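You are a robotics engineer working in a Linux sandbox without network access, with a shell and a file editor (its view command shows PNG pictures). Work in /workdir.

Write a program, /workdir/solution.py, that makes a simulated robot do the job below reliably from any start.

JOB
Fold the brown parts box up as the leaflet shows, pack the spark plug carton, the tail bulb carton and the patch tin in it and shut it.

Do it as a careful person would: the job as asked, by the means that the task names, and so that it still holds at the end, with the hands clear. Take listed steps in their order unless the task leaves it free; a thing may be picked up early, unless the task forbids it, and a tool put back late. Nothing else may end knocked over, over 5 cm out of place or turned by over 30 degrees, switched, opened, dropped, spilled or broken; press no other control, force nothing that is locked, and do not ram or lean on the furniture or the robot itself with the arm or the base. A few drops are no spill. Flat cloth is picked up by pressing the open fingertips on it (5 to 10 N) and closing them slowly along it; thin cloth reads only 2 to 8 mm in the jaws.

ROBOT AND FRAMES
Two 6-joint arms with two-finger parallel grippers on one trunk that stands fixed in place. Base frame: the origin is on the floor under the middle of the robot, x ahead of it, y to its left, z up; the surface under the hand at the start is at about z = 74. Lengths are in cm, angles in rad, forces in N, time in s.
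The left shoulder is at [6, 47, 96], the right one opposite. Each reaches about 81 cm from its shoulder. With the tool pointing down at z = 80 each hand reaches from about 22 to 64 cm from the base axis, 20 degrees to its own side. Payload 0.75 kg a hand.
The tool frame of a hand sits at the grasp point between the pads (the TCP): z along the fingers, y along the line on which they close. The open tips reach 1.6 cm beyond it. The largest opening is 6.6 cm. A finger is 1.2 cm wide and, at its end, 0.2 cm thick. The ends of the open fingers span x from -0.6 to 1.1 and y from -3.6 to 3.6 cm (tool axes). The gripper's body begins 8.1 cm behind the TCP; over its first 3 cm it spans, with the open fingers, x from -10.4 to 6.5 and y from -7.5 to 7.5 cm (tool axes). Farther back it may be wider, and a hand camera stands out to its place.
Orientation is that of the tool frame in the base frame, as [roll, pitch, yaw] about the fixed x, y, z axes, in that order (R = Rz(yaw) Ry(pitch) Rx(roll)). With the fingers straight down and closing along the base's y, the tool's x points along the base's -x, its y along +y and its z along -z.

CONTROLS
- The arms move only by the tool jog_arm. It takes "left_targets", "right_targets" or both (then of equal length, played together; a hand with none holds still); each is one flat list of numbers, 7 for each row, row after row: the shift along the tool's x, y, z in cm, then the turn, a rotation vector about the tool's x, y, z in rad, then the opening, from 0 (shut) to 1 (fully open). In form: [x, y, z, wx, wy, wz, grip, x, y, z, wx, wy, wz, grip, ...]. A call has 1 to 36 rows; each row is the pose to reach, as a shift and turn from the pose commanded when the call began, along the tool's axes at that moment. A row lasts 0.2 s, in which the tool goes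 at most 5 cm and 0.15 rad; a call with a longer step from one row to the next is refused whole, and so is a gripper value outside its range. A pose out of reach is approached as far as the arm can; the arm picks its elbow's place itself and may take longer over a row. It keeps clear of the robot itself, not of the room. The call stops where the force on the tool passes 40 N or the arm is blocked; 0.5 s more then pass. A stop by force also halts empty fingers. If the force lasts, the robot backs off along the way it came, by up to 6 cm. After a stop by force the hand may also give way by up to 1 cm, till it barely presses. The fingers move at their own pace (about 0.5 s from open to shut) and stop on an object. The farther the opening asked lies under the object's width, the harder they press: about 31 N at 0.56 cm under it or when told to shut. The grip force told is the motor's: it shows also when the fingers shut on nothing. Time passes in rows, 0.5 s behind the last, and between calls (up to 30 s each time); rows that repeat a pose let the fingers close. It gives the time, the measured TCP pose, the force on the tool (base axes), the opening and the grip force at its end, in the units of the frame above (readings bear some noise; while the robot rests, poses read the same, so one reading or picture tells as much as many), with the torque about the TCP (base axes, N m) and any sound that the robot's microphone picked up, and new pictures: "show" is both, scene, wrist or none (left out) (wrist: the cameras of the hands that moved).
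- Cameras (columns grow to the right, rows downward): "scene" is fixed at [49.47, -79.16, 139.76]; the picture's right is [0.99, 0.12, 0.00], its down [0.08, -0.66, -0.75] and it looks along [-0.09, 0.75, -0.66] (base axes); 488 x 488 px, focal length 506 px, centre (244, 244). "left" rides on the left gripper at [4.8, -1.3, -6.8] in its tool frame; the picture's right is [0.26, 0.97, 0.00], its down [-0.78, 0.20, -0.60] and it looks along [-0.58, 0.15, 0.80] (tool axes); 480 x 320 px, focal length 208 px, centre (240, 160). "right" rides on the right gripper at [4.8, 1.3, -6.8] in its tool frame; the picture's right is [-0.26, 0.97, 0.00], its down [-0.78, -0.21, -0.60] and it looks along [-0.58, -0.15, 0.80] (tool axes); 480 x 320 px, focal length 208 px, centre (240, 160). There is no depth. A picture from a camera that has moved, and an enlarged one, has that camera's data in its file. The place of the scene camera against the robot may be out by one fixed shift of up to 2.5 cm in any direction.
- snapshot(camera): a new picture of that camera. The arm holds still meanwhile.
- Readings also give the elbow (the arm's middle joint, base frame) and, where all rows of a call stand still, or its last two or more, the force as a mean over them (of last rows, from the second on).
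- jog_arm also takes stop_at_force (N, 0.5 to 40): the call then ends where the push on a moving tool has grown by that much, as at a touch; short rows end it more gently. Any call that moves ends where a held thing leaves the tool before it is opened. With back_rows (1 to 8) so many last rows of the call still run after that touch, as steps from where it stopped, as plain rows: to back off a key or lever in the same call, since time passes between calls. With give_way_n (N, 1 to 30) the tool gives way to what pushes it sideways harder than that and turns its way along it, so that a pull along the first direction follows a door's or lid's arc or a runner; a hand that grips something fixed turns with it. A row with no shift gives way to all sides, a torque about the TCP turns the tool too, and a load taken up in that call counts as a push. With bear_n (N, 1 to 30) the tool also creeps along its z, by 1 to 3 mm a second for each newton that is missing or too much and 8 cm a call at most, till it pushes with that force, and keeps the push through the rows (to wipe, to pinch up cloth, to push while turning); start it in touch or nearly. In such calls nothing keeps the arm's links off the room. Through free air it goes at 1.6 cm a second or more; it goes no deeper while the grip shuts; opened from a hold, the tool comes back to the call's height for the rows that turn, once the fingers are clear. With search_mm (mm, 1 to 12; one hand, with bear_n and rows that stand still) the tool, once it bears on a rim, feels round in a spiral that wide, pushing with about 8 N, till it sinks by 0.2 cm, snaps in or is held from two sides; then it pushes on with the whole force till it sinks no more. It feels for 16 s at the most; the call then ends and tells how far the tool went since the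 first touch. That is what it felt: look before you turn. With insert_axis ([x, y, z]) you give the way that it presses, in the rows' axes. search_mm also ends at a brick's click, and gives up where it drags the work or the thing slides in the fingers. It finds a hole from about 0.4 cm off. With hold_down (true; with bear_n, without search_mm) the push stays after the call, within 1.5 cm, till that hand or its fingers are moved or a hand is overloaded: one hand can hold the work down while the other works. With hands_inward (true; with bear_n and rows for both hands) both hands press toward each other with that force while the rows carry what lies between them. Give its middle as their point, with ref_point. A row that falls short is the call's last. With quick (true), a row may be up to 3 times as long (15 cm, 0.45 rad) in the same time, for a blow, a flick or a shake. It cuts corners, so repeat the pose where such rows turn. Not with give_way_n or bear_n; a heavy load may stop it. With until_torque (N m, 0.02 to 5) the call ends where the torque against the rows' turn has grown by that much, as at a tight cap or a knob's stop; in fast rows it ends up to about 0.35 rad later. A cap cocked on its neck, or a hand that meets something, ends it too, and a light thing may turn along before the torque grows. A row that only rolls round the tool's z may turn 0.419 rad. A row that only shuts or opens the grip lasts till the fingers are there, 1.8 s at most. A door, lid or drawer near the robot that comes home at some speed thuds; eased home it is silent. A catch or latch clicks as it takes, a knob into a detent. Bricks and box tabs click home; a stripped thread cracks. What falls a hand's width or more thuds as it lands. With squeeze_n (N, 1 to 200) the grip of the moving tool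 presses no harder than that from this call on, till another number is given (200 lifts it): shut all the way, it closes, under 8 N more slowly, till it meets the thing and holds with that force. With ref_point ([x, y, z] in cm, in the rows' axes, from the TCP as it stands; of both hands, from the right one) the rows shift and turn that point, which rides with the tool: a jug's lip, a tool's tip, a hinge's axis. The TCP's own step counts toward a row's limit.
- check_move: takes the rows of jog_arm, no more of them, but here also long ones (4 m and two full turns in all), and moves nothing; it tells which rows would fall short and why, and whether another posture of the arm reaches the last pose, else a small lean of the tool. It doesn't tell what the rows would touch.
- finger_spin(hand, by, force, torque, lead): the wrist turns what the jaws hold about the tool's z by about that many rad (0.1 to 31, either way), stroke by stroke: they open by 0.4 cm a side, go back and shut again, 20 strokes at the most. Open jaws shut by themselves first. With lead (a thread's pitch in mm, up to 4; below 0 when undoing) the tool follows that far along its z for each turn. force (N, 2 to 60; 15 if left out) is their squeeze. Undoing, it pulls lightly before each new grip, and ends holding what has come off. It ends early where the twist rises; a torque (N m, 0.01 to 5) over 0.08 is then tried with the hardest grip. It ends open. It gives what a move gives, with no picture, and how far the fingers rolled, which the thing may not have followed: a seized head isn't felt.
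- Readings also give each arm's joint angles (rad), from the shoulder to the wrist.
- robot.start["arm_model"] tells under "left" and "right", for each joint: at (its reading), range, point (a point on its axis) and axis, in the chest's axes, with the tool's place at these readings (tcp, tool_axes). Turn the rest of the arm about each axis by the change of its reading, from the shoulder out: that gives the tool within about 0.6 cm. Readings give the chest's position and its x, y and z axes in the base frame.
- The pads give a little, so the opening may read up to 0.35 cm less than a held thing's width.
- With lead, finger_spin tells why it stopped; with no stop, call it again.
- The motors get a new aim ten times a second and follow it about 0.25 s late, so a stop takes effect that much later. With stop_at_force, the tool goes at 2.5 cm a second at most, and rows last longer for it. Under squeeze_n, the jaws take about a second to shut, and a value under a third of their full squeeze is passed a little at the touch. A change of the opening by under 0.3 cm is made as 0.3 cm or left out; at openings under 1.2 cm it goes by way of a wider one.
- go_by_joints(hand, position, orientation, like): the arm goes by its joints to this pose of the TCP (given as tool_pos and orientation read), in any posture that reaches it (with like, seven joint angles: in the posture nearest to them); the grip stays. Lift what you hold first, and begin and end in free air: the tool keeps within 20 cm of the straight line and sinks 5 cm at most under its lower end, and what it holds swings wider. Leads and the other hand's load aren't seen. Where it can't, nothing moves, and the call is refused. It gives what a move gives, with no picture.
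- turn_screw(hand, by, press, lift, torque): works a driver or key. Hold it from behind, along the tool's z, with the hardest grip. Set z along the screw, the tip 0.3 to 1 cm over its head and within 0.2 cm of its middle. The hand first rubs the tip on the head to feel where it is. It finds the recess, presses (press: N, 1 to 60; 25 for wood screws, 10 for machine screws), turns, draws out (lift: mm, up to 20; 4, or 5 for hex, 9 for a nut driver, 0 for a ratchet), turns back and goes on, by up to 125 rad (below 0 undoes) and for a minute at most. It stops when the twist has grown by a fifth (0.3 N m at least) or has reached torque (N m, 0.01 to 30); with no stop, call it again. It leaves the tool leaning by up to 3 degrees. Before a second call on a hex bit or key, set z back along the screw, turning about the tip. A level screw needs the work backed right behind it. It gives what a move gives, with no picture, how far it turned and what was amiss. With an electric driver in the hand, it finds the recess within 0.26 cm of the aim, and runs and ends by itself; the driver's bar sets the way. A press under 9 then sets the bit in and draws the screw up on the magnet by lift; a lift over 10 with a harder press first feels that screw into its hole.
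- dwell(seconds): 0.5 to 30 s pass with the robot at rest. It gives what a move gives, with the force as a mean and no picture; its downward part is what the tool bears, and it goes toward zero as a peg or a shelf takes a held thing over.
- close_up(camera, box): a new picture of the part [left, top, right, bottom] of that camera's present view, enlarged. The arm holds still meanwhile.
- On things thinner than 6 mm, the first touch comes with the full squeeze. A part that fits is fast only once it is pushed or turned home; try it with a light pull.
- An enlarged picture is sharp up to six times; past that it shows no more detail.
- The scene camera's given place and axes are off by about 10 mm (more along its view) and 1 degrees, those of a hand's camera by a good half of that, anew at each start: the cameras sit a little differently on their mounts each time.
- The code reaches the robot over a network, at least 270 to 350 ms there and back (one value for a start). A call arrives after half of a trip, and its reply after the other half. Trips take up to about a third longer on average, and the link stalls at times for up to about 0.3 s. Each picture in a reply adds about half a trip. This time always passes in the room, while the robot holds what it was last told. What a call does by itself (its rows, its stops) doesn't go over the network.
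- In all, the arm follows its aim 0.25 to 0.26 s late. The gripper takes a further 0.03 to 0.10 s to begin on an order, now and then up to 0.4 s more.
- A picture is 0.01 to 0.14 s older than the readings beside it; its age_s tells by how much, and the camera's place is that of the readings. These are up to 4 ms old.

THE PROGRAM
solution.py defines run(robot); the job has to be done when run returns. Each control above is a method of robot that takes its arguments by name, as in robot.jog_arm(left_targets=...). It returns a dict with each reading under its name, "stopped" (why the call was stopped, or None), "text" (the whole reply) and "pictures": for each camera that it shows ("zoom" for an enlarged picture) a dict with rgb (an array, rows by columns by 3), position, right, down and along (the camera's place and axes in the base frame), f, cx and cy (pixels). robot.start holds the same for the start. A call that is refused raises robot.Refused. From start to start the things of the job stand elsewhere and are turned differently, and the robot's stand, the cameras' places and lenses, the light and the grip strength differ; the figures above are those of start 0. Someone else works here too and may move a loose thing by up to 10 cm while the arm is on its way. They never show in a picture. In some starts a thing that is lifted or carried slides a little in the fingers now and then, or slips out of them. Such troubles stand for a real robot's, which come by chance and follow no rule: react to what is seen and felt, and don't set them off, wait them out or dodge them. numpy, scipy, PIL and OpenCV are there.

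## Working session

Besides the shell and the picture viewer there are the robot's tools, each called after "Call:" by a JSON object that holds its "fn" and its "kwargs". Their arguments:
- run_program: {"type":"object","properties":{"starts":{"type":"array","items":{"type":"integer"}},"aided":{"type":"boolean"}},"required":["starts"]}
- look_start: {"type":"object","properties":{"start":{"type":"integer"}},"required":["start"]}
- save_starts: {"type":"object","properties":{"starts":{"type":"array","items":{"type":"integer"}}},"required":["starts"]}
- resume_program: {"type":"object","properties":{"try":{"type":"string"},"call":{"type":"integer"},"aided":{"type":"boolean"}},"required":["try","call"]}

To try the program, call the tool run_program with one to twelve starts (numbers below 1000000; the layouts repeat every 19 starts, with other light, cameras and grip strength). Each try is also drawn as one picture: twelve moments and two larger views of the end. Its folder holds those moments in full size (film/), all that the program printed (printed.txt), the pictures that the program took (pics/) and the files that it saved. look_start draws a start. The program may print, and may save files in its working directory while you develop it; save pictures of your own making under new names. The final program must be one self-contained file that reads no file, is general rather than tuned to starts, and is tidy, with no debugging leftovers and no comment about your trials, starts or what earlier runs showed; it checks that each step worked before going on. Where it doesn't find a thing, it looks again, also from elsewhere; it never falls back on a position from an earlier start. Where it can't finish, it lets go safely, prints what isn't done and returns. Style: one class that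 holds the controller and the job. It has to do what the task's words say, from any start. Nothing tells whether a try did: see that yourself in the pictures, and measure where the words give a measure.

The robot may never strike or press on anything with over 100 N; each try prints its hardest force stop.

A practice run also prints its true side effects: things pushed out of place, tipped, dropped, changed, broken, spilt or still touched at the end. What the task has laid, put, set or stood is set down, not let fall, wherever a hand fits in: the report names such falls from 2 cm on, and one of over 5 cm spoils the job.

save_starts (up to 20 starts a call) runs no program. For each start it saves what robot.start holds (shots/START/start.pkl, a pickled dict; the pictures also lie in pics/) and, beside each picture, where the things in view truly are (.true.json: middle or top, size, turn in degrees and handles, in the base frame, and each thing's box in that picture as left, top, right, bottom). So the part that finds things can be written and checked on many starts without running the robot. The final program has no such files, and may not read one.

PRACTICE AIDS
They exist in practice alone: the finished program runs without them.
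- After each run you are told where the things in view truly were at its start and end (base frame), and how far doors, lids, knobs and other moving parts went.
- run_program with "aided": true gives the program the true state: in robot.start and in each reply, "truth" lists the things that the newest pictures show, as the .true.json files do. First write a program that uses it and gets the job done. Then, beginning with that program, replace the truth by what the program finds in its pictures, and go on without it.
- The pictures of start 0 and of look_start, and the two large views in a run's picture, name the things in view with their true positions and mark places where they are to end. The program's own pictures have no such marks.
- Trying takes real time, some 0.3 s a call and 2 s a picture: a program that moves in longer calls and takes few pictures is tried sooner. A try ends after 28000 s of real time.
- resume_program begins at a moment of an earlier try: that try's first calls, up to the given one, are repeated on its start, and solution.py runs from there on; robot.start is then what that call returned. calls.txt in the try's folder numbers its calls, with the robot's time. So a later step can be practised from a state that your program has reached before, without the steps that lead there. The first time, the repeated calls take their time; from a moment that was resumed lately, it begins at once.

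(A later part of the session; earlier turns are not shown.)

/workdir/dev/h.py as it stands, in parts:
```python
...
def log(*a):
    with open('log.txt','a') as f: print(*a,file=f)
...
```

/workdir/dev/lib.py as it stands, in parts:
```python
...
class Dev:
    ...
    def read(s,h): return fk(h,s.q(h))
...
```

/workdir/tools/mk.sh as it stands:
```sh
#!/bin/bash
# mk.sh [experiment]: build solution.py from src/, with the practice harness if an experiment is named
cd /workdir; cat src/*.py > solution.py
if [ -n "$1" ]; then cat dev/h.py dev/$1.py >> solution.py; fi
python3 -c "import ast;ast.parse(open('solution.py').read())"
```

```bash
cd /workdir; sed -n 54,153p solution.py; sed -n 466,745p solution.py
```

```text
UP = vec(0, 0, 1)
TABLE = 74.0
TABLE_FRICTION = .35

# ---------------------------------------------------------------------------------------------- the arms

UPPER_ARM, FOREARM, HAND = vec(5.95, 0, 30), 30.0, 19.97
JOINT_LOW, JOINT_HIGH = vec(-3.05, -1.81, .035, -3.05, -1.83, -3.05), vec(3.05, 1.22, 3.1, 3.05, 2.2, 3.05)
JOINT_STIFFNESS = vec(43, 215, 215, 78, 37, 10.4)            # N m / rad
JOINT_SAG = vec(0, 2.6, 2.0, 5, 3, 0) / 1000                 # rad per N m of the arm's own weight
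JOINT_DRAG = vec(1.3, 1, 3, 1.5, 3, 1) / 1000                # rad of lag from friction ...
JOINT_DRAG_LOADED = vec(0, 1.65, 1, 0, 0, 0) / 1000          # ... and its growth per N m of load
OPEN = 6.6
TIP = vec(.35, 0, 1.65)                                      # the end of the shut fingers, in tool axes
HEEL = vec(.85, 0, 1.65)                                     # their lowest corner while the tool leans forwards
INNER, MIDDLE, OUTER = -1, 0, 1
RESTS = (22, 46, 92, 0), (19, 33, 94, -48), (20, 52, 91, 20), (27, 46, 112, 0)     # x, y, z and heading of the left TCP

Way = namedtuple("Way", "pos rot width force", defaults=(None,) * 4)


def links(shoulder, q):
    """The TCP's place and orientation, and the point and axis of each joint."""
    waist = about_z(q[0])
    upper = waist @ about_y(q[1])
    fore = upper @ about_y(q[2])
    rolled = fore @ about_z(q[3])
    tool = rolled @ about_y(q[4]) @ about_z(q[5])
    elbow = shoulder + upper @ UPPER_ARM
    wrist = elbow + fore[:, 2] * FOREARM
    return Record(pos=wrist + tool[:, 2] * HAND, rot=tool, elbow=elbow, wrist=wrist,
                  crook=shoulder + upper[:, 2] * UPPER_ARM[2],
                  points=np.array([shoulder, shoulder, elbow, wrist, wrist, wrist]),
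                  axes=np.array([UP, waist[:, 1], waist[:, 1], fore[:, 2], rolled[:, 1], tool[:, 2]]))


def posture(shoulder, pos, rot):
    """The joint angles for a pose of the TCP, or None where it is out of reach."""
    wrist = pos - rot[:, 2] * HAND - shoulder
    upper, crook = norm(UPPER_ARM), np.arctan2(UPPER_ARM[0], UPPER_ARM[2])
    cosine = (wrist @ wrist - upper ** 2 - FOREARM ** 2) / (2 * upper * FOREARM)
    if abs(cosine) > 1:
        return None
    bend = np.arccos(cosine)
    waist = np.arctan2(wrist[1], wrist[0])
    lean = np.arctan2(norm(wrist[:2]), wrist[2]) - np.arctan2(FOREARM * np.sin(bend), upper + FOREARM * cosine)
    hand = (about_z(waist) @ about_y(lean + bend)).T @ rot
    q = vec(waist, lean - crook, bend + crook, np.arctan2(hand[1, 2], hand[0, 2]),
            np.arccos(np.clip(hand[2, 2], -1, 1)), np.arctan2(hand[2, 1], -hand[2, 0]))
    return q if ((JOINT_LOW < q) & (q < JOINT_HIGH)).all() else None


def at_ease(shoulder, pos, rot):
    """Whether the arm takes a pose with its elbow and its wrist well bent and its wrist not wound up."""
    q = posture(shoulder, pos, rot)
    return q is not None and q[2] > .85 and q[1] < 1.1 and .3 < q[4] < 2 and abs(q[3]) < 1.2 and abs(q[5]) < 2


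def own_weight(arm):
    """The torque (N m) that the weight of the arm, given by its links, puts on each joint."""
    masses = ((.48, arm.elbow, 2), (.85, (arm.elbow + arm.wrist) / 2, 3), (.95, arm.wrist + 8 * arm.rot[:, 2], 5))
    return sum(-.0981 * kg * np.cross(arm.axes, place - arm.points)[:, 2] * (np.arange(6) < carriers)
               for kg, place, carriers in masses)


def body(arm, opening):
    """Spheres that cover an arm, given by its links."""
    tool = [((0, 0, -20), (0, 0, -11), 4), ((0, -7, -9.5), (0, 7, -9.5), 2.2), ((-8, 0, -11), (3, 0, -11), 2.5),
            ((-8, 0, -11), (-9, 0, -12), 4), ((5, 0, -8), (4, 0, -10), 1.8),
            *(((.3, side * opening / 2, 1), (0, side * (opening / 2 + 1.5), -8), 1.2) for side in (1, -1))]
    bars = [(arm.points[0] - 12 * UP, arm.points[0], 7), (arm.points[0], arm.crook, 4), (arm.crook, arm.elbow, 4.5),
            (arm.elbow, arm.wrist, 4), *((arm.pos + arm.rot @ a, arm.pos + arm.rot @ b, r) for a, b, r in tool)]
    return np.array([(*point, radius) for start, end, radius in bars
                     for point in np.linspace(start, end, int(1.5 * norm(end - start) / radius) + 2)])


def tool_rot(heading, tilt=0, roll=0):
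    """The tool pointing down, leaning by tilt towards the heading, with its jaws across that heading.
    The roll raises the finger on the left of the heading."""
    return (about_z(rad(heading)) @ rotation([rad(roll), 0, 0]) @ about_y(-rad(tilt)) @ np.diag([-1., 1, -1]))


# ----------------------------------------------------------------------------------------------- the box

BOARD = .3
WALL = 5.1                                                   # from crease to crease
LID = 14.3
FRONT = 7.65                                                 # from the middle to the front and back creases
SIDE = 9.65
RIM_HEIGHT = 5.45
SET = .62                                                    # the part of a bend that a crease keeps
MIDDLE_STATION, LID_STATION, SHUT_STATION = vec(37, 0, 180), vec(43, -2, 180), vec(41, 0, 180)     # poses of the box

# the folds of a lid that has been let go half way down
SPRUNG = [{"back": back, "lid": lid, "flap": 52} for back, lid in ((50, 35), (58, 44), (72, 52))]

Panel = namedtuple("Panel", "parent hinge outward outline")



class BoxJob:
    """Drives the two arms through the job."""

    def __init__(self, robot):
        self.robot, self.reply = robot, robot.start
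        self.clicks, self.rest = 0, 0
        self.scene_error = np.zeros(6)
        self.scene_picture = robot.start["pictures"]["scene"]
        self.gains = {name: GREY / table_colour(picture) for name, picture in robot.start["pictures"].items()}
        self.pose, self.folds = vec(43, 5, 180), dict.fromkeys(PANELS, 0.0)
        self.places, self.packed, self.ears_in, self.locked = {}, {}, set(), False
        self.take_arms(mirrored=False)

    # ------------------------------------------------------------------------------------------ readings

    def take_arms(self, mirrored):
        """Assigns the arm on the side of the box's front wall and the arm on the side of its lid."""
        self.mirror = vec(1, -1 if mirrored else 1, 1)
        self.arms = self.front_arm, self.lid_arm = [
            Record(name=name, side=side, shoulder=vec(6, 47 * side, 96), offsets=np.zeros(6), eye=np.zeros(6),
                   trim=np.zeros(6), heading=np.zeros(6), toe=TIP, width=OPEN)
            for name, side in zip(("right", "left") if mirrored else ("left", "right"), (1, -1))]
        for arm in self.arms:
            arm.rests = self.rest_ways(arm)
            self.resync(arm)
            self.aim_at_rest(arm)

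    def call(self, control, **arguments):
        reply = getattr(self.robot, control)(**arguments)
        if "left_joint angles" in reply:
            self.reply = reply
        self.clicks += sum(line.count("click") for line in reply["text"].splitlines() if "heard" in line)
        return reply

    def joints(self, arm):
        """The joint angles as read."""
        angles = vec(*self.reply[arm.name + "_joint angles"])[[0, 1, 3, 4, 5, 6]]
        return angles * (vec(-1, 1, 1, -1, 1, -1) if arm.side > 0 else 1)

    def measured(self, arm):
        return links(arm.shoulder, self.joints(arm) + arm.offsets)

    def opening(self, arm):
        return self.reply[arm.name + "_width"]

    def other(self, arm):
        return self.lid_arm if arm is self.front_arm else self.front_arm

    def box_rot(self):
        return about_z(rad(self.pose[2]))

    def from_box(self, *point):
        return vec(*self.pose[:2], TABLE) + self.box_rot() @ point

    def to_box(self, point):
        return (point - vec(*self.pose[:2], TABLE)) @ self.box_rot()

    # -------------------------------------------------------------------------------------------- motion

    def resync(self, arm):
        """Reckons the pose that the arm was last told from the one it rests in and from what bears it up."""
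        q = self.joints(arm)
        now = links(arm.shoulder, q)
        borne = np.cross(now.axes, now.pos - now.points)[:, 2] * self.reply[arm.name + "_force"][2] / 100
        told = links(arm.shoulder, q - JOINT_SAG * own_weight(now) - borne / JOINT_STIFFNESS)
        arm.told, arm.adrift = Way(*shifted((told.pos, told.rot), arm.trim), arm.width), True

    def anchor(self, arm):
        """Tells the arm, in free air, its aim as an absolute pose, so that later shifts count from a known one."""
        trim, arm.trim = arm.trim, np.zeros(6)
        told = self.command(arm, posture(arm.shoulder, arm.aim.pos, arm.aim.rot), np.zeros(3), arm.width)
        angles = Rotation.from_matrix(told.rot * np.outer(self.mirror, self.mirror)).as_euler("xyz")
        try:
            reply = self.call("go_by_joints", hand=arm.name, position=(told.pos * self.mirror).tolist(),
                              orientation=angles.tolist(), like=self.reply[arm.name + "_joint angles"])
        except self.robot.Refused:
            arm.trim = trim
            return
        arm.told, arm.adrift = told, False
        if reply["stopped"]:
            self.resync(arm)

    def aim_at_rest(self, arm):
        now = self.measured(arm)
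        arm.aim, arm.last = Way(now.pos, now.rot, arm.width, np.zeros(3)), self.joints(arm) + arm.offsets

    def command(self, arm, q, force, width):
        """The pose to tell so that the soft arm comes to the posture q and pushes with the force."""
        now = links(arm.shoulder, q)
        weight = own_weight(now)
        push = np.cross(now.axes, now.pos + now.rot @ arm.toe - now.points) @ force / 100
        q = q + push / JOINT_STIFFNESS
        arm.heading, arm.last = np.clip(arm.heading + (q - arm.last) / .002, -1, 1), q
        drag = arm.heading * (JOINT_DRAG + JOINT_DRAG_LOADED * abs(weight - push))
        told = links(arm.shoulder, q - arm.offsets + drag - JOINT_SAG * weight)
        return Way(*shifted((told.pos, told.rot), arm.trim), width)

    def rows(self, arm, ways, step, turn):
        """Commands that lead through the ways, in steps of at most step (cm) and turn (rad)."""
        start, path = arm.aim, []
        for way in ways:
            end = Way(*(old if new is None else new for old, new in zip(start, way)))
            spin = turn_between(start.rot, end.rot)
            count = max(norm(end.pos - start.pos) / step, norm(spin) / turn, norm(end.force - start.force) / 4)
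            for part in np.linspace(0, 1, max(1, int(np.ceil(count))) + 1)[1:]:
                q = posture(arm.shoulder, start.pos + (end.pos - start.pos) * part, start.rot @ rotation(spin * part))
                if q is None:
                    raise Miss("a place is out of reach")
                path.append((q, start.force + (end.force - start.force) * part, end.width))
            start = end
        arm.aim = start
        return [self.command(arm, *point) for point in path]

    def send(self, plans, rest=1, **options):
        """Plays the commands of one or both arms, given as pairs of arm and rows."""
        arms = [arm for arm, _ in plans]
        queue = [[rows[min(index, len(rows) - 1)] for _, rows in plans]
                 for index in range(max(len(rows) for _, rows in plans) + rest)]
        while queue:
            path, last = [], [arm.told for arm in arms]
            while queue and len(path) < 36:
                spins = [turn_between(old.rot, new.rot) for old, new in zip(last, queue[0])]
                parts = int(max(max(norm(new.pos - old.pos) / 4.5, norm(spin) / .145)
                                for old, new, spin in zip(last, queue[0], spins))) + 1
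                last = queue.pop(0) if parts == 1 else [
                    Way(old.pos + (new.pos - old.pos) / parts, old.rot @ rotation(spin / parts), old.width)
                    for old, new, spin in zip(last, queue[0], spins)]
                path.append(last)
            for arm, rows in zip(arms, zip(*path)):
                options[arm.name + "_targets"] = [float(value) for row in rows for value in (
                    *((row.pos - arm.told.pos) @ arm.told.rot * self.mirror),
                    *(turn_between(arm.told.rot, row.rot) * self.mirror * self.mirror[1]),
                    np.clip(row.width / OPEN, 0, 1))]
                arm.told, arm.width = rows[-1], rows[-1].width
            reply = self.call("jog_arm", **options)
            stopped = reply["stopped"]
            halted = [arm for arm in self.arms if arm.name + " hand out of reach" in reply["text"]
                      or stopped and (arm.name + "_targets" in options or arm.name + " hand" in stopped)]
            for arm in halted:
                self.resync(arm)
            if stopped and "held thing" in stopped:
                queue[:0] = path[int(re.search(r"row (\d+)", stopped).group(1)) - 1:]
            elif stopped:
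                for arm in halted:
                    self.aim_at_rest(arm)
                raise Miss("the hand was stopped")

    def move(self, arm, *ways, step=2.5, turn=.11, **options):
        self.send([(arm, self.rows(arm, ways, step, turn))], **options)

    def move_both(self, ways, step=2.5, turn=.11, **options):
        self.send([(arm, self.rows(arm, own, step, turn)) for arm, own in zip(self.arms, ways)], **options)

    def settle(self, arm):
        """Trims away what the arm, in free air, still lacks of its aim."""
        for _ in range(2):
            now = self.measured(arm)
            error = np.r_[arm.aim.pos - now.pos, now.rot @ turn_between(now.rot, arm.aim.rot)]
            if norm(error[:3]) < .15 and norm(error[3:]) < .012:
                return
            arm.trim += error * vec(.75, .75, .75, .5, .5, .5)
            q = posture(arm.shoulder, arm.aim.pos, arm.aim.rot)
            arm.last = q - .75 * (q - self.joints(arm) - arm.offsets)
            self.send([(arm, [self.command(arm, q, np.zeros(3), arm.width)])])

    def swing(self, arm, way, height):
        """Ways that rise to a height over the table, swing by the joints clear of the box, and sink to the goal."""
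        rim = placed(panel_frames(self.pose, self.folds), RIM.panel, RIM.point)

        def raised(pos, level):
            slope = rim[:, 2] + 3.2 - 1.2 * (norm(rim[:, :2] - pos[:2], axis=1) - 7).clip(0)
            return vec(*pos[:2], max(pos[2], level, slope.max() + TIP[2]))

        ends = [Way(raised(end.pos, TABLE + height + TIP[2]), end.rot) for end in (arm.aim, way)]
        first, last = (posture(arm.shoulder, end.pos, end.rot) for end in ends)
        if first is None or last is None:
            raise Miss("a place is out of reach")
        fine = [links(arm.shoulder, q) for q in np.linspace(first, last, 61)]
        fine = [Way(raised(now.pos, TABLE + height + TIP[2]), now.rot, way.width) for now in fine]
        effort = np.cumsum([0] + [max(norm(b.pos - a.pos) / 3.2, norm(turn_between(a.rot, b.rot)) / .12)
                                  for a, b in zip(fine, fine[1:])])
        picks = np.searchsorted(effort, np.linspace(0, effort[-1], int(effort[-1]) + 2)[1:-1])
        return [Way(force=np.zeros(3)), ends[0], *(fine[pick] for pick in picks), ends[1], way]

    def travel(self, arm, way, height=9.0):
        ways = self.swing(arm, way, height)
        if arm.adrift:
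            self.move(arm, *ways[:2])
            self.anchor(arm)
        self.move(arm, *ways, step=4, turn=.14)

    def rest_ways(self, arm):
        """The poses in which an arm may rest, first those that hide least of the box from the scene camera."""
        eye = self.mirror * self.scene_picture["position"]
        lines = np.array([(x, y, TABLE) for x in range(28, 58, 3) for y in range(-30, 25, 3)]) - eye
        lines /= norm(lines, axis=1)[:, None]

        def hidden(way):
            spheres = body(links(arm.shoulder, posture(arm.shoulder, way.pos, way.rot)), OPEN)
            return (norm(np.cross(lines[:, None], spheres[:, :3] - eye), axis=2) < spheres[:, 3]).any(1).mean().round(2)

        ways = [Way(vec(x, y * arm.side, z), tool_rot(heading * arm.side, 7), OPEN) for x, y, z, heading in RESTS]
        return sorted(ways, key=hidden)

    def park(self, arm, height=9.0):
        if norm(arm.aim.pos - arm.rests[self.rest].pos) > 1:
            self.travel(arm, arm.rests[self.rest], height)

    def way(self, arm, point, rot, width=None, force=(0, 0, 0), toe=TIP):
        """The way that brings a point of the tool to a point of the box frame, pushing with a force in its axes."""
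        arm.toe = toe
        return Way(self.from_box(*point) - rot @ toe, rot, width, self.box_rot() @ force)

    def leaning(self, arm, points, heading=None):
        """The most upright orientation, leaning away from the shoulder, in which the arm reaches points with ease."""
        away = bearing(np.mean(points, 0) - arm.shoulder)
        heading = away if heading is None else heading
        for lean in range(8, 50, 4):
            rot = tool_rot(heading, *polar(lean, away - heading))
            if all(at_ease(arm.shoulder, point - rot @ TIP, rot) for point in points):
                return rot
        raise Miss("a place is out of reach")

    # -------------------------------------------------------------------------------------------- vision

    def camera_of(self, view, errors=None):
        """Where a view was taken from, given the arm's joint offsets and eye error, or the scene camera's error."""
        if view.arm is None:
            return shifted(view.given, self.scene_error if errors is None else errors)
        errors = np.r_[view.arm.offsets, view.arm.eye] if errors is None else errors
        read, true = links(view.arm.shoulder, view.joints), links(view.arm.shoulder, view.joints + errors[:6])
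        place, axes = shifted(((view.given[0] - read.pos) @ read.rot, read.rot.T @ view.given[1]), errors[6:])
        return true.pos + true.rot @ place, true.rot @ axes

    def view_of(self, picture, arm=None):
        """A picture with its camera and with what it shows of brown board."""
        axes = Rotation.from_matrix(np.stack([picture["right"], picture["down"], picture["along"]], 1)).as_matrix()
        view = Record(arm=arm, joints=arm and self.joints(arm), focus=picture["f"],
                      centre=vec(picture["cx"], picture["cy"]) - .5,
                      given=(self.mirror * picture["position"], self.mirror[:, None] * axes))
        view.camera = self.camera_of(view)
        rgb = cv2.GaussianBlur(picture["rgb"].astype("f4"), (0, 0), .7) * self.gains[arm.name if arm else "scene"]
        hidden = np.zeros(rgb.shape[:2], "u1")
        spheres = np.concatenate([body(self.measured(other), self.opening(other)) for other in self.arms])
        for (pixel, depth), radius in zip(zip(*project(view, view.camera, spheres[:, :3])), spheres[:, 3]):
            if depth > 2 * radius + 1:
                cv2.circle(hidden, tuple(int(value) for value in pixel), int(radius * view.focus / depth), 1, -1)
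        plain = (abs(warmth(rgb)) < .1) & (rgb.mean(2) > 45) & (rgb.mean(2) < 160) & (hidden == 0)
        grey = np.median(rgb[plain], 0) if plain.sum() > 500 else vec(90, 90, 90)
        rgb *= (grey.mean() / grey).astype("f4")
        view.balanced = np.clip(rgb, 0, 255).astype("u1")
        view.tint, view.light = rgb[..., 0] - rgb[..., 2], np.log(rgb[..., 0] + 10)
        brown = (warmth(rgb) > .11) & (warmth(rgb) < .5) & (rgb[..., 0] > rgb[..., 1]) & (view.tint > 22)
        dark = cv2.morphologyEx(((rgb.max(2) < .55 * grey.mean()) & ~brown).astype("u1"), cv2.MORPH_OPEN,
                                np.ones((7, 7), "u1"))
        hidden |= cv2.dilate(dark, np.ones((5, 5), "u1"))
        view.brown, view.hidden = brown.astype("f4"), hidden.astype("f4")
        view.contrast = np.median(view.tint[brown]) if brown.any() else 50
        view.evidence = cv2.GaussianBlur(np.where(brown, 1, view.hidden - 1).astype("f4"), (0, 0), 2)
        return view

    def hand_view(self, arm):
        return self.view_of(self.call("snapshot", camera=arm.name)["pictures"][arm.name], arm)

    def scene_view(self, around=None, radius=30):
        """A new picture of the scene camera, enlarged around a point if one is given."""
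        if around is None:
            self.scene_picture = self.call("snapshot", camera="scene")["pictures"]["scene"]
            return self.view_of(self.scene_picture)
        whole = self.view_of(self.scene_picture)
        pixel, depth = project(whole, whole.camera, around)
        size = vec(*whole.tint.shape[::-1])
        half = int(min(radius * whole.focus / depth, size.min() / 2))
        middle = np.clip(pixel, half, size - half).astype(int)
        box = [int(value) for value in (*(middle - half), *(middle + half))]
        return self.view_of(self.call("close_up", camera="scene", box=box)["pictures"]["zoom"])

    # --------------------------------------------------------------------------------------- calibration
```

```bash
cd /workdir; cat dev/h.py; cat dev/x5.py dev/x4.py dev/r1.py; cat tools/lg.sh tools/last.sh; sed -n 845,886p solution.py
```

```text
# ======================================================================== practice harness
import pickle, os, sys, time, traceback
np.set_printoptions(precision=2, suppress=True, linewidth=220)
import types; sys.modules['solmod']=types.ModuleType('solmod'); sys.modules['solmod'].Way=Way; Way.__module__='solmod'
TNAME={'front':'front wall','top':'wall top','inner':'inner wall','back':'back wall','lid':'lid','flap':'lid flap'}
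def short(n): return ''.join(w[0] for w in n.split()) if ' ' in n else n
def log(*a):
    with open('log.txt','a') as f: print(*a,file=f)
class Dev(BoxJob):
    verbose=True
    def __init__(s,robot):
        s.n=0; s.truth={}; s.note(robot.start)
        if 'scene' not in robot.start['pictures'] or 'left' not in robot.start['pictures']: robot.start['pictures']=pickle.load(open('/workdir/shots/0/start.pkl','rb'))['pictures']
        super().__init__(robot)
    def note(s,r):
        s.seen={x['name'].replace('brown parts ','').replace('box ',''):x for x in r.get('truth') or []}; s.truth.update(s.seen)
    def call(s,control,**k):
        s.n+=1; r=super().call(control,**k); s.note(r)
        if r.get('stopped'): s.say('STOPPED',r['stopped'][:70],[r[h+'_force'] for h in('left','right')])
        for l in r['text'].split('\n'):
            if 'heard' in l or 'short' in l: s.say('NOTE',l[:120])
        return r
    def true_pose(s):
        if 'box' not in s.truth: return s.pose
        b=s.truth['box']; m=s.mirror[1]
        return vec(b['centre'][0],b['centre'][1]*m,(b['yaw'] if m>0 else 180-b['yaw'])%360)
    def tname(s,n):
        if n in TNAME: return TNAME[n]
        if ' ' not in n or 'tab' in n: return None
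        h,p=n.split(' ',1); return ('right ' if (h=='near')==(s.mirror[1]>0) else 'left ')+{'wing':'lid wing'}.get(p,p)
    def true_folds(s): return {n:s.truth.get(s.tname(n),{}).get('now',0.) for n in PANELS}
    def state(s): return {k:v for k,v in s.__dict__.items() if k not in('robot','lastfit','fits')}
    def save(s,name):
        pickle.dump(s.state(),open(name+'.pkl','wb')); s.say('saved',name)
    def load(s,f):
        s.__dict__.update(pickle.load(open(f,'rb')))
        for a in s.arms: a.adrift=getattr(a,'adrift',True)
    def ang(s):
        return ' '.join(f"{short(n)}={a:.0f}"+('' if s.tname(n) in s.seen else '?') for n,a in s.true_folds().items() if abs(a)>1.5 and not(s.locked and n not in('back','lid','flap','near wing','far wing') and abs(a-90)<(12 if n in('top','inner') else 6)))
    def diag(s):
        if 'box' not in s.seen: return s.ang()
        e=s.true_pose(); return f"{s.ang()} box({e[0]:.1f},{e[1]:.1f},{e[2]:.0f})t{s.truth['box']['tilt']}"
    def say(s,*a): log(f"{s.n:3d}",*a)
    def look(s,arm=None,sought=None,*a,**k):
        s.fits=[]; r=super().look(arm,sought,*a,**k); s.lastfit=next(f for f in s.fits if f.pose is s.pose); t=s.true_folds(); e=s.pose-s.true_pose(); e[2]=wrapped(e[2])
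        s.say('look',(sought,) if sought else (),'moved %.1f'%r,'pose',s.pose.round(1),'err',e.round(2),'share %.2f'%s.lastfit.share,[int(f.support) for f in s.fits],' '.join(f"{short(n)}={s.folds[n]:.0f}/{t[n]:.0f}" for n in PANELS if abs(s.folds[n])>3 or abs(t[n])>3)); return r
    def anchor(s,a):
        now=s.measured(a); e=(a.aim.pos-now.pos).round(1),deg(now.rot@turn_between(now.rot,a.aim.rot)).round(1); t=a.trim.copy()
        super().anchor(a); now=s.measured(a); s.say('anchor',a.name[0],'before',*e,'trim',t[:3].round(1),'after',(a.aim.pos-now.pos).round(1),'FAILED' if a.adrift else '')
    def fit_box(s,*a):
        f=super().fit_box(*a); s.fits.append(f); return f
    def force(s,a): return (vec(*s.reply[a.name+'_force'])*s.mirror@s.box_rot()).round().astype(int)
    def work(s,plane,toe,*rows,**k):
        super().work(plane,toe,*rows,**k)
        if s.verbose: a=plane.arm; s.say('   ',a.name[0],np.array(rows[-1],float),'in',s.toe_at(plane,-1),'out',s.toe_at(plane,1),'w',s.opening(a),'sh %.1f'%s.outer_share(plane),'F',s.force(a),s.diag())
    def carry(s,name,*a,**k):
        r=super().carry(name,*a,**k); t=s.truth.get(name); s.say('carry',name,r,s.places[name],'true',t and (t['centre'],t['yaw'],t['tilt'])); return r
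    def spot(s,name,view,*a,**k):
        r=super().spot(name,view,*a,**k); t=s.truth.get(name); m=s.mirror[1]
        s.say('  spot',name,view.arm and view.arm.name,r if r is None or not t else (r.round(1),(r[:2]-vec(t['centre'][0],t['centre'][1]*m)).round(2),round(wrapped(r[2]-t['yaw']*m,180))))
        return r
    def zoom(s,*p,r=20): s.scene_view(s.from_box(*(p or (0,4,4))),r)
    def steps(s,names):
        for n in names.split():
            s.say('== ',n,'t=%.0f'%s.reply['clock']); trouble=s.attempt(getattr(s,n))
            if trouble:
                s.say('FAILED',n,trouble,s.diag()); print(s.n,'FAILED',n,trouble,s.diag()); s.zoom(r=30); return False
            s.say('done',n,s.diag()); s.save(n); print(s.n,n,end='; ')
        return True
    def withdraw(s):
        s.say('WITHDRAW',s.diag()); print(s.n,'WITHDRAW',sys.exc_info()[1],end='; '); log(''.join(l for l in traceback.format_exc().splitlines(True) if 'File' in l or l[0]!=' ')); super().withdraw()
    def finish(s):
        for arm in s.arms: s.park(arm,12)
        s.call('dwell',seconds=20); s.zoom(); s.say('END',s.diag()); print('END',s.diag())
def resumed(robot,run,name):
    d=Dev(robot); d.load(f'/workdir/runs/{run}/{name}.pkl'); return d
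import glob
def auto(robot,*runs):
    for pat in runs:
        for f in sorted(glob.glob(f'/workdir/runs/{pat}/*.pkl'),reverse=True):
            r=pickle.load(open(f,'rb'))['reply']
            if r['left_joint angles']==robot.start['left_joint angles'] or (abs(r['clock']-robot.start['clock'])<3 and norm(vec(*r['left_joint angles'],*r['right_joint angles'])-vec(*robot.start['left_joint angles'],*robot.start['right_joint angles']))<.01):
                d=Dev(robot); d.load(f); print('from',f.split('runs/')[1],end='; '); d.origin=os.path.basename(f)[:-4]; return d
    raise SystemExit('no checkpoint')
def run(robot):
    d=resumed(robot,'105_start608','clear_table'); d.reply=robot.start
    d.pose=vec(39.4,10.6,179.7); d.folds['near side']=88
    arm=d.front_arm; arm.width=4.92
    for a in d.arms: d.resync(a); d.aim_at_rest(a)
    plane=d.crease_plane(arm,'far side',(-SIDE,-3),180,90,5,WALL); d.in_plane(plane,INNER,0,0,0,5)
    out=-.9; length=WALL; high=WALL*np.sin(rad(11)); press=10
    def row(roll, angle, bite):
        slant = rad(angle - roll)
        span = (length * np.cos(slant) + .15 - out * np.cos(rad(roll)) if angle - roll < 90 else (.15 - out * np.sin(rad(angle))) / np.sin(slant))
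        return out, BOARD, roll, min(OPEN, span - min(bite, 0)), press * (1 - roll / 240), 0, span - bite
    path = [(roll, roll + deg(np.arcsin(min(.9, (high - out * np.sin(rad(roll))) / length))), .8) for roll in np.linspace(0, 38, 13)]
    d.scene_view(d.from_box(-11,-3,2),9); d.hand_view(arm)
    for i,(roll,angle,_) in enumerate(path[::-1]):
        d.work(plane,INNER,row(roll,angle,-.5))
        if i%3==2: d.scene_view(d.from_box(-11,-3,2),9); d.hand_view(arm)
    print(open('log.txt').read())
def run(robot):
    d=resumed(robot,'084_start27','fold_ears'); d.reply=robot.start; d.n=456
    for a in d.arms: a.width=d.opening(a); d.resync(a); d.aim_at_rest(a)
    d.pose=vec(37.3,-.2,179.9); d.folds.update(front=44,top=56,inner=42)
    plane=d.crease_plane(d.front_arm, "front", (-.4, -FRONT), -90, 180, 2)
    arc = [((6, 8.9), (10.1, 4)), ((2.9, 8.9), (7, 4)), ((-.1, 8), (4, 3.1)), ((-2.6, 7.6), (.7, 3.6))]
    d.toes(plane, arc[0]); d.settle(plane.arm); d.toes(plane, *arc[1:], step=1, squeeze_n=30)
    for row in (((-3.5, 6.75), (.4, 3.9)), ((-3.4, 5.9), (.3, 3.9)), ((-2.7, 6), (.3, 4.15), 3, 1), ((-1.9, 6), (.2, 4.5), 3, 2), ((-1.2, 6), (.2, 4.6), 4, 2),
                ((-1.1, 5.6), (.6, 4.2), 10, 0), ((-1.0, 5.2), (.7, 3.8), 14, -1), ((-1.0, 4.8), (.7, 3.4), 17, -1), ((-1.0, 4.4), (.7, 3), 17, -1)):
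        d.toes(plane, row, step=.4, turn=.07, rest=2)
def run(robot):
    d=Dev(robot)
    for k in (0,1,2,3,0,2,1,0):
        d.move_both([d.swing(a,Way(vec(RESTS[k][0],RESTS[k][1]*a.side,RESTS[k][2]),tool_rot(RESTS[k][3]*a.side,7),OPEN),9) for a in d.arms],step=4,turn=.14)
        print(k,[((d.measured(a).pos-a.aim.pos).round(1),d.force(a)) for a in d.arms],[l for l in d.reply['text'].splitlines() if 'short' in l or 'clear' in l])
        if k<3: d.scene_view()
#!/bin/bash
# lg.sh run from to : compact log
awk -v a=$2 -v b=$3 '$1>=a && $1<=b' /workdir/runs/$1/log.txt | sed -E 's/ +/ /g; s/(nfe|nbe|ffe|fbe)=[-0-9\/?]+ ?//g; s/\[ /[/g; s/ \]/]/g; s/sh -?[0-9.]+ //; s/stopped in row//' | cut -c1-${4:-170}
#!/bin/bash
# last.sh [n] [width]: compact log of the newest run
r=$(ls /workdir/runs | tail -1); echo $r
sed -E 's/ +/ /g; s/(nbe|fbe)=[-0-9\/?]+ ?//g; s/\[ /[/g; s/ \]/]/g; s/sh -?[0-9.]+ //; s/stopped in row//' /workdir/runs/$r/log.txt | cut -c1-${2:-170} | head -${1:-20}
        self.fit_errors([seen for seen in sightings if seen.good])

    # ------------------------------------------------------------------------------------ finding the box

    def fit_box(self, views, pose, folds, sought=None):
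        """Fits the box to views, starting from a pose and folds; the sought fold may stand at any angle."""
        cameras = [np.repeat((.04, .002) if view.arm else (.2, .001), 3) for view in views]

        def fitted(pose, folds, *reaches):
            loose = {name: 6.0 for name, panel in PANELS.items()
                     if name == sought or folds[name] > 3 or (name.endswith("ear") and folds[panel.parent] > 60)}
            return align(views, pose, folds, (vec(2, 2, 5), loose, cameras), reaches)

        fit = fitted(pose, folds, 1.4, .8, .4, .25)
        if sought:
            angles = (np.arange(0, 93, 1.5) if sought in ("front", "back", "lid")
                      else range(-36 if sought.endswith("ear") else 0, 113, 4))
            folds = max(({**fit.folds, sought: angle} for angle in angles),
                        key=lambda folds: support(views, fit.cameras, fit.pose, folds))
            fit = fitted(fit.pose, folds, .8, .4, .25)
        fit.support = support(views, fit.cameras, fit.pose, fit.folds)
        return fit

    def look(self, arm=None, sought=None, guesses=({},)):
        """Finds the box anew, with the scene camera and with a hand's camera, and tells how far it has moved.
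        The guesses are the ways in which its folds may have changed."""
        views = [self.scene_view(self.from_box(0, 5, 3))] + [self.hand_view(arm) for arm in [arm] if arm]
        guesses = [{**self.folds, **guess} for guess in guesses]
        fit = max((self.fit_box(views, self.pose, folds, sought) for folds in guesses), key=lambda fit: fit.support)
        if fit.share < .75:
            wide = views + [self.scene_view(), *(self.hand_view(other) for other in self.arms if other is not arm)]
            poses = [search(wide, self.pose, folds, 12, 30) for folds in guesses]
            views[0] = self.scene_view(vec(*poses[0][:2], TABLE + 3), 34)
            starts = [(fit.pose, fit.folds), *zip(poses, guesses)]
            fit = max((self.fit_box(views, *start, sought) for start in starts), key=lambda fit: fit.support)
        if fit.share < .5:
            raise Miss("the box is not seen")
        moved = norm(fit.pose[:2] - self.pose[:2]) + 10 * abs(rad(fit.pose[2] - self.pose[2]))
        self.pose, self.folds = fit.pose, fit.folds
        return moved

    # --------------------------------------------------------------------------------- finding the things
```

```bash
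cd /workdir; python3 - <<'E'
import glob,re,collections
for r in sorted(glob.glob('runs/10[2-6]_*/log.txt')):
    c=collections.Counter(re.findall(r"look \('([a-z ]+)',\)",open(r).read()))
    if c: print(r.split('/')[1],{k:c[k] for k in('near side','far side','near wing','far wing','flap','front')})
E
tools/mk.sh x2
```

```text
105_start608 {'near side': 7, 'far side': 8, 'near wing': 4, 'far wing': 5, 'flap': 4, 'front': 1}
105_start609 {'near side': 7, 'far side': 7, 'near wing': 4, 'far wing': 5, 'flap': 4, 'front': 1}
105_start615 {'near side': 7, 'far side': 8, 'near wing': 4, 'far wing': 5, 'flap': 4, 'front': 1}
105_start623 {'near side': 7, 'far side': 7, 'near wing': 4, 'far wing': 5, 'flap': 3, 'front': 1}
105_start625 {'near side': 8, 'far side': 8, 'near wing': 4, 'far wing': 5, 'flap': 4, 'front': 1}
105_start626 {'near side': 5, 'far side': 8, 'near wing': 3, 'far wing': 5, 'flap': 3, 'front': 1}
105_start629 {'near side': 8, 'far side': 7, 'near wing': 4, 'far wing': 4, 'flap': 3, 'front': 1}
105_start630 {'near side': 6, 'far side': 7, 'near wing': 4, 'far wing': 5, 'flap': 3, 'front': 1}
105_start631 {'near side': 6, 'far side': 7, 'near wing': 4, 'far wing': 4, 'flap': 3, 'front': 1}
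105_start632 {'near side': 6, 'far side': 8, 'near wing': 4, 'far wing': 5, 'flap': 3, 'front': 1}
105_start637 {'near side': 8, 'far side': 7, 'near wing': 4, 'far wing': 4, 'flap': 5, 'front': 1}
105_start639 {'near side': 6, 'far side': 8, 'near wing': 4, 'far wing': 5, 'flap': 3, 'front': 1}
```

Call:
{"fn": "run_program", "kwargs": {"starts": [716], "aided": true}}

```text
start 716: the program ran to its end; ended at 2547 s after 1015 calls; force stops 0; side effects: none; picture: runs/109_start716/film.png
truly, at the start (base frame, cm): brown parts box middle [45.4, 19.5, 74.1], turned 152.0 degrees; spark plug carton middle [53.9, 46.3, 75.2], turned 87.0 degrees; brown parts box inside top [45.3, 19.4, 74.3], turned 152.0 degrees; tail bulb carton middle [39.5, 42.8, 75.3], turned -116.0 degrees; patch tin middle [43.4, -30.0, 75.0], turned -143.0 degrees; brown parts box right lid wing middle [26.1, 6.7, 74.1], turned to 0.0 degrees (shut 90.0, open 0.0); brown parts box lid middle [36.2, 1.9, 74.1], turned to 0.0 degrees (shut 90.0, open 0.0); brown parts box lid flap middle [31.9, -6.3, 74.1], turned to 0.0 degrees (shut 90.0, open 0.0); brown parts box right back ear middle [29.9, 16.2, 74.1], turned to 0.0 degrees (shut 90.0, open 0.0); brown parts box back wall middle [40.7, 10.5, 74.1], turned to -0.0 degrees (shut 90.0, open 0.0); brown parts box left lid wing middle [45.9, -3.6, 74.1], turned to 0.0 degrees (shut 90.0, open 0.0); brown parts box left back ear middle [51.5, 4.9, 74.1], turned to 0.0 degrees (shut 90.0, open 0.0); brown parts box right side middle [34.6, 25.2, 74.1], turned to 0.0 degrees (shut 90.0, open 0.0); brown parts box right front ear middle [39.3, 34.3, 74.1], turned to -0.0 degrees (shut 90.0, open 0.0); brown parts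 box inner wall middle [52.8, 33.7, 74.1], turned to -0.0 degrees (shut 90.0, open 0.0); brown parts box wall top middle [51.5, 31.2, 74.1], turned to -0.0 degrees (shut 90.0, open 0.0)
truly, at the end (base frame, cm): brown parts box middle [41.2, -0.2, 74.1], turned 180.0 degrees
truly, parts that move: brown parts box right lid wing turns from 90 (shut) to 0 (open) degrees: 0 at the start, 0 to 162.9 on the way, 94.6 at the end; brown parts box lid turns from 90 (shut) to 0 (open) degrees: 0 at the start, -0.8 to 90.4 on the way, 90.4 at the end; brown parts box lid flap turns from 90 (shut) to 0 (open) degrees: 0 at the start, 0 to 107.4 on the way, 89.8 at the end; brown parts box right back ear turns from 90 (shut) to 0 (open) degrees: 0 at the start, -38.1 to 151 on the way, 89.6 at the end; brown parts box back wall turns from 90 (shut) to 0 (open) degrees: -0 at the start, -1.6 to 90.5 on the way, 90.1 at the end; brown parts box left lid wing turns from 90 (shut) to 0 (open) degrees: 0 at the start, 0 to 153.8 on the way, 90 at the end; brown parts box left back ear turns from 90 (shut) to 0 (open) degrees: 0 at the start, -26.6 to 150.9 on the way, 89.6 at the end; brown parts box right side turns from 90 (shut) to 0 (open) degrees: 0 at the start, 0 to 149.3 on the way, 89.7 at the end
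40 calibrate; 55 clear_table; 335 fold_sides; 418 fold_ears; 473 fold_front; 706 WITHDRAW the far wing does not stay up; 844 fold_lid_flaps; 882 raise_back; 960 pack; 1013 shut; END back=90? lid=90? flap=90? nw=95? fw=90? box(41.2,-0.2,180)t0
```

```bash
cd /workdir; cp sol_107.py solution.py; L=runs/109_start716/log.txt; sed -E 's/ +/ /g; s/(nfe|nbe|ffe|fbe|ns|fs)=[-0-9\/?]+ ?//g; s/\[ /[/g; s/ \]/]/g; s/(front|top|inner)=[-0-9\/?]+ ?//g' $L | awk '$1>=570 && $1<=625' | cut -c1-170; echo ...;  sed -E 's/ +/ /g; s/(nfe|nbe|ffe|fbe|ns|fs)=[-0-9\/?]+ ?//g; s/\[ /[/g; s/ \]/]/g; s/(front|top|inner)=[-0-9\/?]+ ?//g' $L | awk '$1>=473 && $1<=845' | grep -E "look \('" | cut -c1-150
```

```text
570 r [-3.19 0.3 0. 5.7 20.] in [-2.69 0.26] out [3.06 0.32] w 5.75 sh -0.1 F [0 -1 18] nw=52 box(43.2,-1.8,180)t0
572 r [-2.69 0.3 38. 1.53 16.83 0. 1.43] in [-2.47 0.35] out [-1.5 1.09] w 1.22 sh 0.8 F [9 6 26] nw=153 box(43.1,-1.8,180)t0
573 r [-2.69 8. 0. 6.6] in [-2.39 8.21] out [4.21 8.2] w 6.6 sh 0.2 F [0 0 -2] nw=89 box(43.3,-1.9,180)t0
576 look ('near wing',) moved 0.3 pose [43.3 -1.8 180.] err [-0.04 0.05 -0.03] share 1.00 [202] nw=88/89 
577 r [-0.77 5.47 -2.6 6.6] in [-3.74 5.8] out [2.85 5.52] w 6.6 sh 0.7 F [2 2 1] nw=89 box(43.3,-1.9,180)t0
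579 r [-0.77 0.15 -2.6 6.6 20.] in [-4.06 0.27] out [2.49 -0.02] w 6.56 sh 1.0 F [-3 -3 24] nw=89 box(43.3,-1.9,180)t0
580 r [-4.07 0.3 0. 5.7 20.] in [-3.86 0.22] out [1.85 0.26] w 5.71 sh -0.0 F [0 0 19] nw=89 box(43.2,-1.9,180)t0
582 r [-3.86 0.3 38. 1.73 16.83 0. 1.63] in [-3.73 0.3] out [-2.7 1.08] w 1.29 sh 0.8 F [11 7 27] nw=163 box(43.1,-1.9,180)t0
583 r [-3.86 8. 0. 6.6] in [-3.77 8.07] out [2.79 8.06] w 6.56 sh 0.3 F [1 -1 -2] nw=95 box(43.3,-1.8,180)t0
586 look ('near wing',) moved 0.2 pose [43.4 -1.8 179.9] err [0.08 -0.01 -0.14] share 1.00 [202] nw=92/95 
589 look ('far wing',) moved 0.2 pose [43.4 -1.7 179.9] err [0.13 0.15 -0.1] share 0.98 [169] nw=92/95 
590 r [1.38 1.28 -2.6 6.6] in [-1.81 1.5] out [4.74 1.22] w 6.56 sh 0.3 F [4 2 1] nw=95 box(43.3,-1.8,180)t0
591 r [1.38 0.15 -2.6 6.6 20.] in [-1.65 0.23] out [4.88 -0.01] w 6.53 sh -0.0 F [-4 -1 23] nw=95 box(43.3,-1.8,180)t0
592 r [1.38 0.15 -3.4 6.6 20.] in [-1.75 0.26] out [4.77 -0.07] w 6.53 sh 1.1 F [4 1 20] nw=95 box(43.3,-1.8,180)t0
593 r [1.38 0.15 -2.9 6.6 20.] in [-1.73 0.16] out [4.75 -0.13] w 6.49 sh 0.2 F [-6 -3 20] nw=95 box(43.3,-1.8,180)t0
594 r [1.48 0.15 -2.9 5.9 20.] in [-1.62 0.19] out [4.42 -0.1] w 6.05 sh 0.4 F [4 2 23] nw=95 box(43.4,-1.9,180)t0
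595 r [-1.62 0.3 38. 5.56 16.83 0. 4.76] in [-1.7 0.31] out [2.08 3.2] w 4.76 sh 0.3 F [0 0 19] nw=95 box(43.4,-1.9,180)t0
596 r [-1.62 8. 0. 6.6] in [-1.6 8.13] out [4.96 8.16] w 6.56 sh 0.7 F [0 0 -1] nw=95 box(43.4,-1.9,180)t0
599 look ('far wing',) moved 0.1 pose [43.5 -1.7 179.9] err [0.12 0.24 -0.12] share 1.00 [165] nw=92/95 
600 r [1.38 1.25 -2.6 6.6] in [-1.89 1.38] out [4.66 1.08] w 6.56 sh 0.3 F [4 1 1] nw=95 box(43.4,-1.9,180)t0
601 r [1.38 0.15 -2.6 6.6 20.] in [-1.7 0.21] out [4.78 -0.04] w 6.49 sh 0.0 F [-5 -3 23] nw=95 box(43.4,-1.9,180)t0
602 r [1.38 0.15 -3.4 6.6 20.] in [-1.66 0.24] out [4.86 -0.07] w 6.53 sh 1.0 F [3 1 20] nw=95 box(43.4,-1.9,180)t0
603 r [1.38 0.15 -2.9 6.6 20.] in [-1.72 0.23] out [4.8 -0.06] w 6.53 sh 0.4 F [-4 -2 22] nw=95 box(43.4,-1.9,180)t0
604 r [1.48 0.15 -2.9 5.9 20.] in [-1.55 0.29] out [4.5 0.02] w 6.05 sh 0.4 F [3 1 20] nw=95 box(43.5,-1.9,180)t0
605 r [-1.55 0.3 38. 5.52 16.83 0. 4.72] in [-1.51 0.32] out [2.18 3.17] w 4.66 sh 0.1 F [4 2 21] nw=95 box(43.5,-1.9,180)t0
606 r [-1.55 8. 0. 6.6] in [-1.44 8.11] out [5.16 8.14] w 6.6 sh 0.7 F [0 0 -2] nw=95 box(43.5,-1.9,180)t0
609 look ('far wing',) moved 0.1 pose [43.6 -1.7 180.] err [0.09 0.22 -0.03] share 1.00 [168] nw=92/95 
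610 r [1.37 1.21 -2.6 6.6] in [-1.87 1.39] out [4.73 1.08] w 6.6 sh 0.4 F [4 3 1] nw=95 box(43.5,-1.9,180)t0
611 r [1.37 0.15 -2.6 6.6 20.] in [-1.87 0.18] out [4.73 -0.1] w 6.6 sh -0.1 F [-4 -2 25] nw=95 box(43.5,-1.9,180)t0
612 r [1.37 0.15 -3.4 6.6 20.] in [-1.83 0.2] out [4.72 -0.12] w 6.56 sh 1.0 F [3 2 21] nw=95 box(43.5,-1.9,180)t0
613 r [1.37 0.15 -2.9 6.6 20.] in [-1.85 0.21] out [4.7 -0.07] w 6.56 sh 0.3 F [-3 -2 20] nw=95 box(43.5,-1.9,180)t0
614 r [1.47 0.15 -2.9 5.9 20.] in [-1.73 0.22] out [4.39 -0.08] w 6.12 sh 0.4 F [3 1 22] nw=95 box(43.6,-1.9,180)t0
615 r [-1.73 0.3 38. 5.64 16.83 0. 4.84] in [-1.68 0.38] out [2.19 3.38] w 4.9 sh 0.2 F [1 1 20] nw=95 box(43.6,-1.9,180)t0
616 r [-1.73 8. 0. 6.6] in [-1.52 8.17] out [4.91 8.18] w 6.43 sh 0.8 F [0 1 -3] nw=95 box(43.5,-1.9,180)t0
619 look ('far wing',) moved 0.1 pose [43.6 -1.7 180.] err [0.15 0.2 -0.04] share 1.00 [168] nw=92/95 
620 r [1.37 1.22 -2.6 6.6] in [-1.65 1.62] out [4.77 1.41] w 6.43 sh 0.3 F [0 0 1] nw=95 box(43.5,-1.9,180)t0
623 r [1.37 0.15 -2.6 6.6 20.] in [-1.76 0.27] out [4.6 -0.02] w 6.36 sh 0.5 F [2 1 24] nw=95 box(43.5,-1.9,180)t0
624 r [1.47 0.15 -2.6 5.9 20.] in [-1.44 0.16] out [4.43 -0.14] w 5.88 sh 0.9 F [4 1 21] nw=95 box(43.6,-1.9,180)t0
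625 r [-1.44 0.3 38. 5.46 16.83 0. 4.66] in [-1.41 0.28] out [2.21 3.06] w 4.56 sh 0.2 F [-1 0 18] nw=95 box(43.6,-1.9,180)t0
...
487 look ('near wing',) moved 0.2 pose [43.4 -2.3 179.9] err [0.06 0.03 -0.1] share 1.00 [198] 
498 look ('near wing',) moved 0.2 pose [43.3 -2.1 179.8] err [-0.01 0.15 -0.17] share 1.00 [197] 
508 look ('near wing',) moved 0.1 pose [43.2 -2.1 179.9] err [0.04 0.12 -0.15] share 1.00 [200] 
517 look ('near wing',) moved 0.1 pose [43.2 -2. 179.9] err [0.06 0.16 -0.07] share 1.00 [199] 
526 look ('near wing',) moved 0.1 pose [43.1 -1.9 180.] err [0.02 0.16 -0.] share 1.00 [199] 
539 look ('near wing',) moved 0.2 pose [42.9 -1.9 179.7] err [0.05 0.14 -0.28] share 1.00 [200] 
557 look ('near wing',) moved 0.4 pose [43.3 -1.7 179.9] err [0.07 0.14 -0.06] share 1.00 [197] nw=26/25 
565 look ('near wing',) moved 0.1 pose [43.3 -1.6 179.9] err [0.01 0.12 -0.08] share 1.00 [189] nw=53/52 
576 look ('near wing',) moved 0.3 pose [43.3 -1.8 180.] err [-0.04 0.05 -0.03] share 1.00 [202] nw=88/89 
586 look ('near wing',) moved 0.2 pose [43.4 -1.8 179.9] err [0.08 -0.01 -0.14] share 1.00 [202] nw=92/95 
589 look ('far wing',) moved 0.2 pose [43.4 -1.7 179.9] err [0.13 0.15 -0.1] share 0.98 [169] nw=92/95 
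599 look ('far wing',) moved 0.1 pose [43.5 -1.7 179.9] err [0.12 0.24 -0.12] share 1.00 [165] nw=92/95 
609 look ('far wing',) moved 0.1 pose [43.6 -1.7 180.] err [0.09 0.22 -0.03] share 1.00 [168] nw=92/95 
619 look ('far wing',) moved 0.1 pose [43.6 -1.7 180.] err [0.15 0.2 -0.04] share 1.00 [168] nw=92/95 
629 look ('far wing',) moved 0.0 pose [43.7 -1.7 180.] err [0.06 0.17 -0.02] share 1.00 [168] nw=91/95 
640 look ('far wing',) moved 0.0 pose [43.7 -1.7 180.] err [0.08 0.18 -0.01] share 1.00 [163] nw=92/95 
649 look ('far wing',) moved 0.1 pose [43.8 -1.8 180.] err [0.09 0.23 0.03] share 1.01 [160] nw=92/95 
658 look ('far wing',) moved 0.1 pose [43.9 -1.8 180.1] err [0.06 0.23 0.09] share 1.00 [154] nw=92/95 
673 look ('far wing',) moved 0.1 pose [43.9 -1.7 180.1] err [0.14 0.25 0.14] share 1.00 [155] nw=92/95 
682 look ('far wing',) moved 0.1 pose [44. -1.8 180.] err [0.08 0.22 0.03] share 1.00 [159] nw=92/95 
690 look ('far wing',) moved 0.1 pose [44. -1.8 180.] err [0.1 0.17 -0.03] share 0.99 [160] nw=92/95 
699 look ('far wing',) moved 0.1 pose [44.1 -1.8 180.] err [0.1 0.26 -0.04] share 1.00 [160] nw=92/95 
716 look ('near wing',) moved 0.3 pose [44.1 -2. 180.] err [0.06 0.12 -0.01] share 1.00 [202] nw=92/95 
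719 look ('far wing',) moved 0.1 pose [44.1 -1.9 180.] err [0.11 0.25 -0.01] share 1.00 [170] nw=92/95 
734 look ('far wing',) moved 0.0 pose [44.1 -1.9 180.] err [0.04 0.24 -0.] share 1.01 [173] nw=92/95 
744 look ('far wing',) moved 0.0 pose [44.2 -1.9 180.] err [0.08 0.22 -0.02] share 1.00 [165] nw=92/95 
758 look ('far wing',) moved 0.1 pose [44.2 -1.9 180.] err [0.15 0.22 0.03] share 1.00 [166] nw=92/95 
772 look ('far wing',) moved 0.1 pose [44.3 -1.9 180.] err [0.06 0.16 -0.03] share 1.00 [169] nw=92/95 
784 look ('far wing',) moved 0.0 pose [44.3 -2. 179.9] err [0.06 0.23 -0.14] share 1.00 [167] nw=92/95 fw=5/4
798 look ('far wing',) moved 0.7 pose [43.9 -1.9 178.2] err [0.09 0.24 0.24] share 1.00 [170] nw=91/95 fw=27/26
807 look ('far wing',) moved 0.3 pose [43.7 -1.9 177.7] err [0.08 0.22 -0.34] share 0.99 [167] nw=91/95 fw=52/52
817 look ('far wing',) moved 0.4 pose [43.4 -2. 177.2] err [0.03 0.11 0.19] share 1.00 [159] nw=91/95 fw=91/90
820 look ('flap',) moved 0.2 pose [43.3 -1.8 177.2] err [-0.1 0.28 0.16] share 1.00 [137] nw=91/95 fw=91/90
834 look ('flap',) moved 0.3 pose [43.3 -1.5 177.4] err [-0.11 0.27 0.39] share 1.00 [132] flap=26/26 nw=90/95 fw=91/90
844 look ('flap',) moved 0.2 pose [43.4 -1.4 177.5] err [-0.13 0.32 0.48] share 1.00 [132] flap=45/45 nw=91/95 fw=91/90
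```

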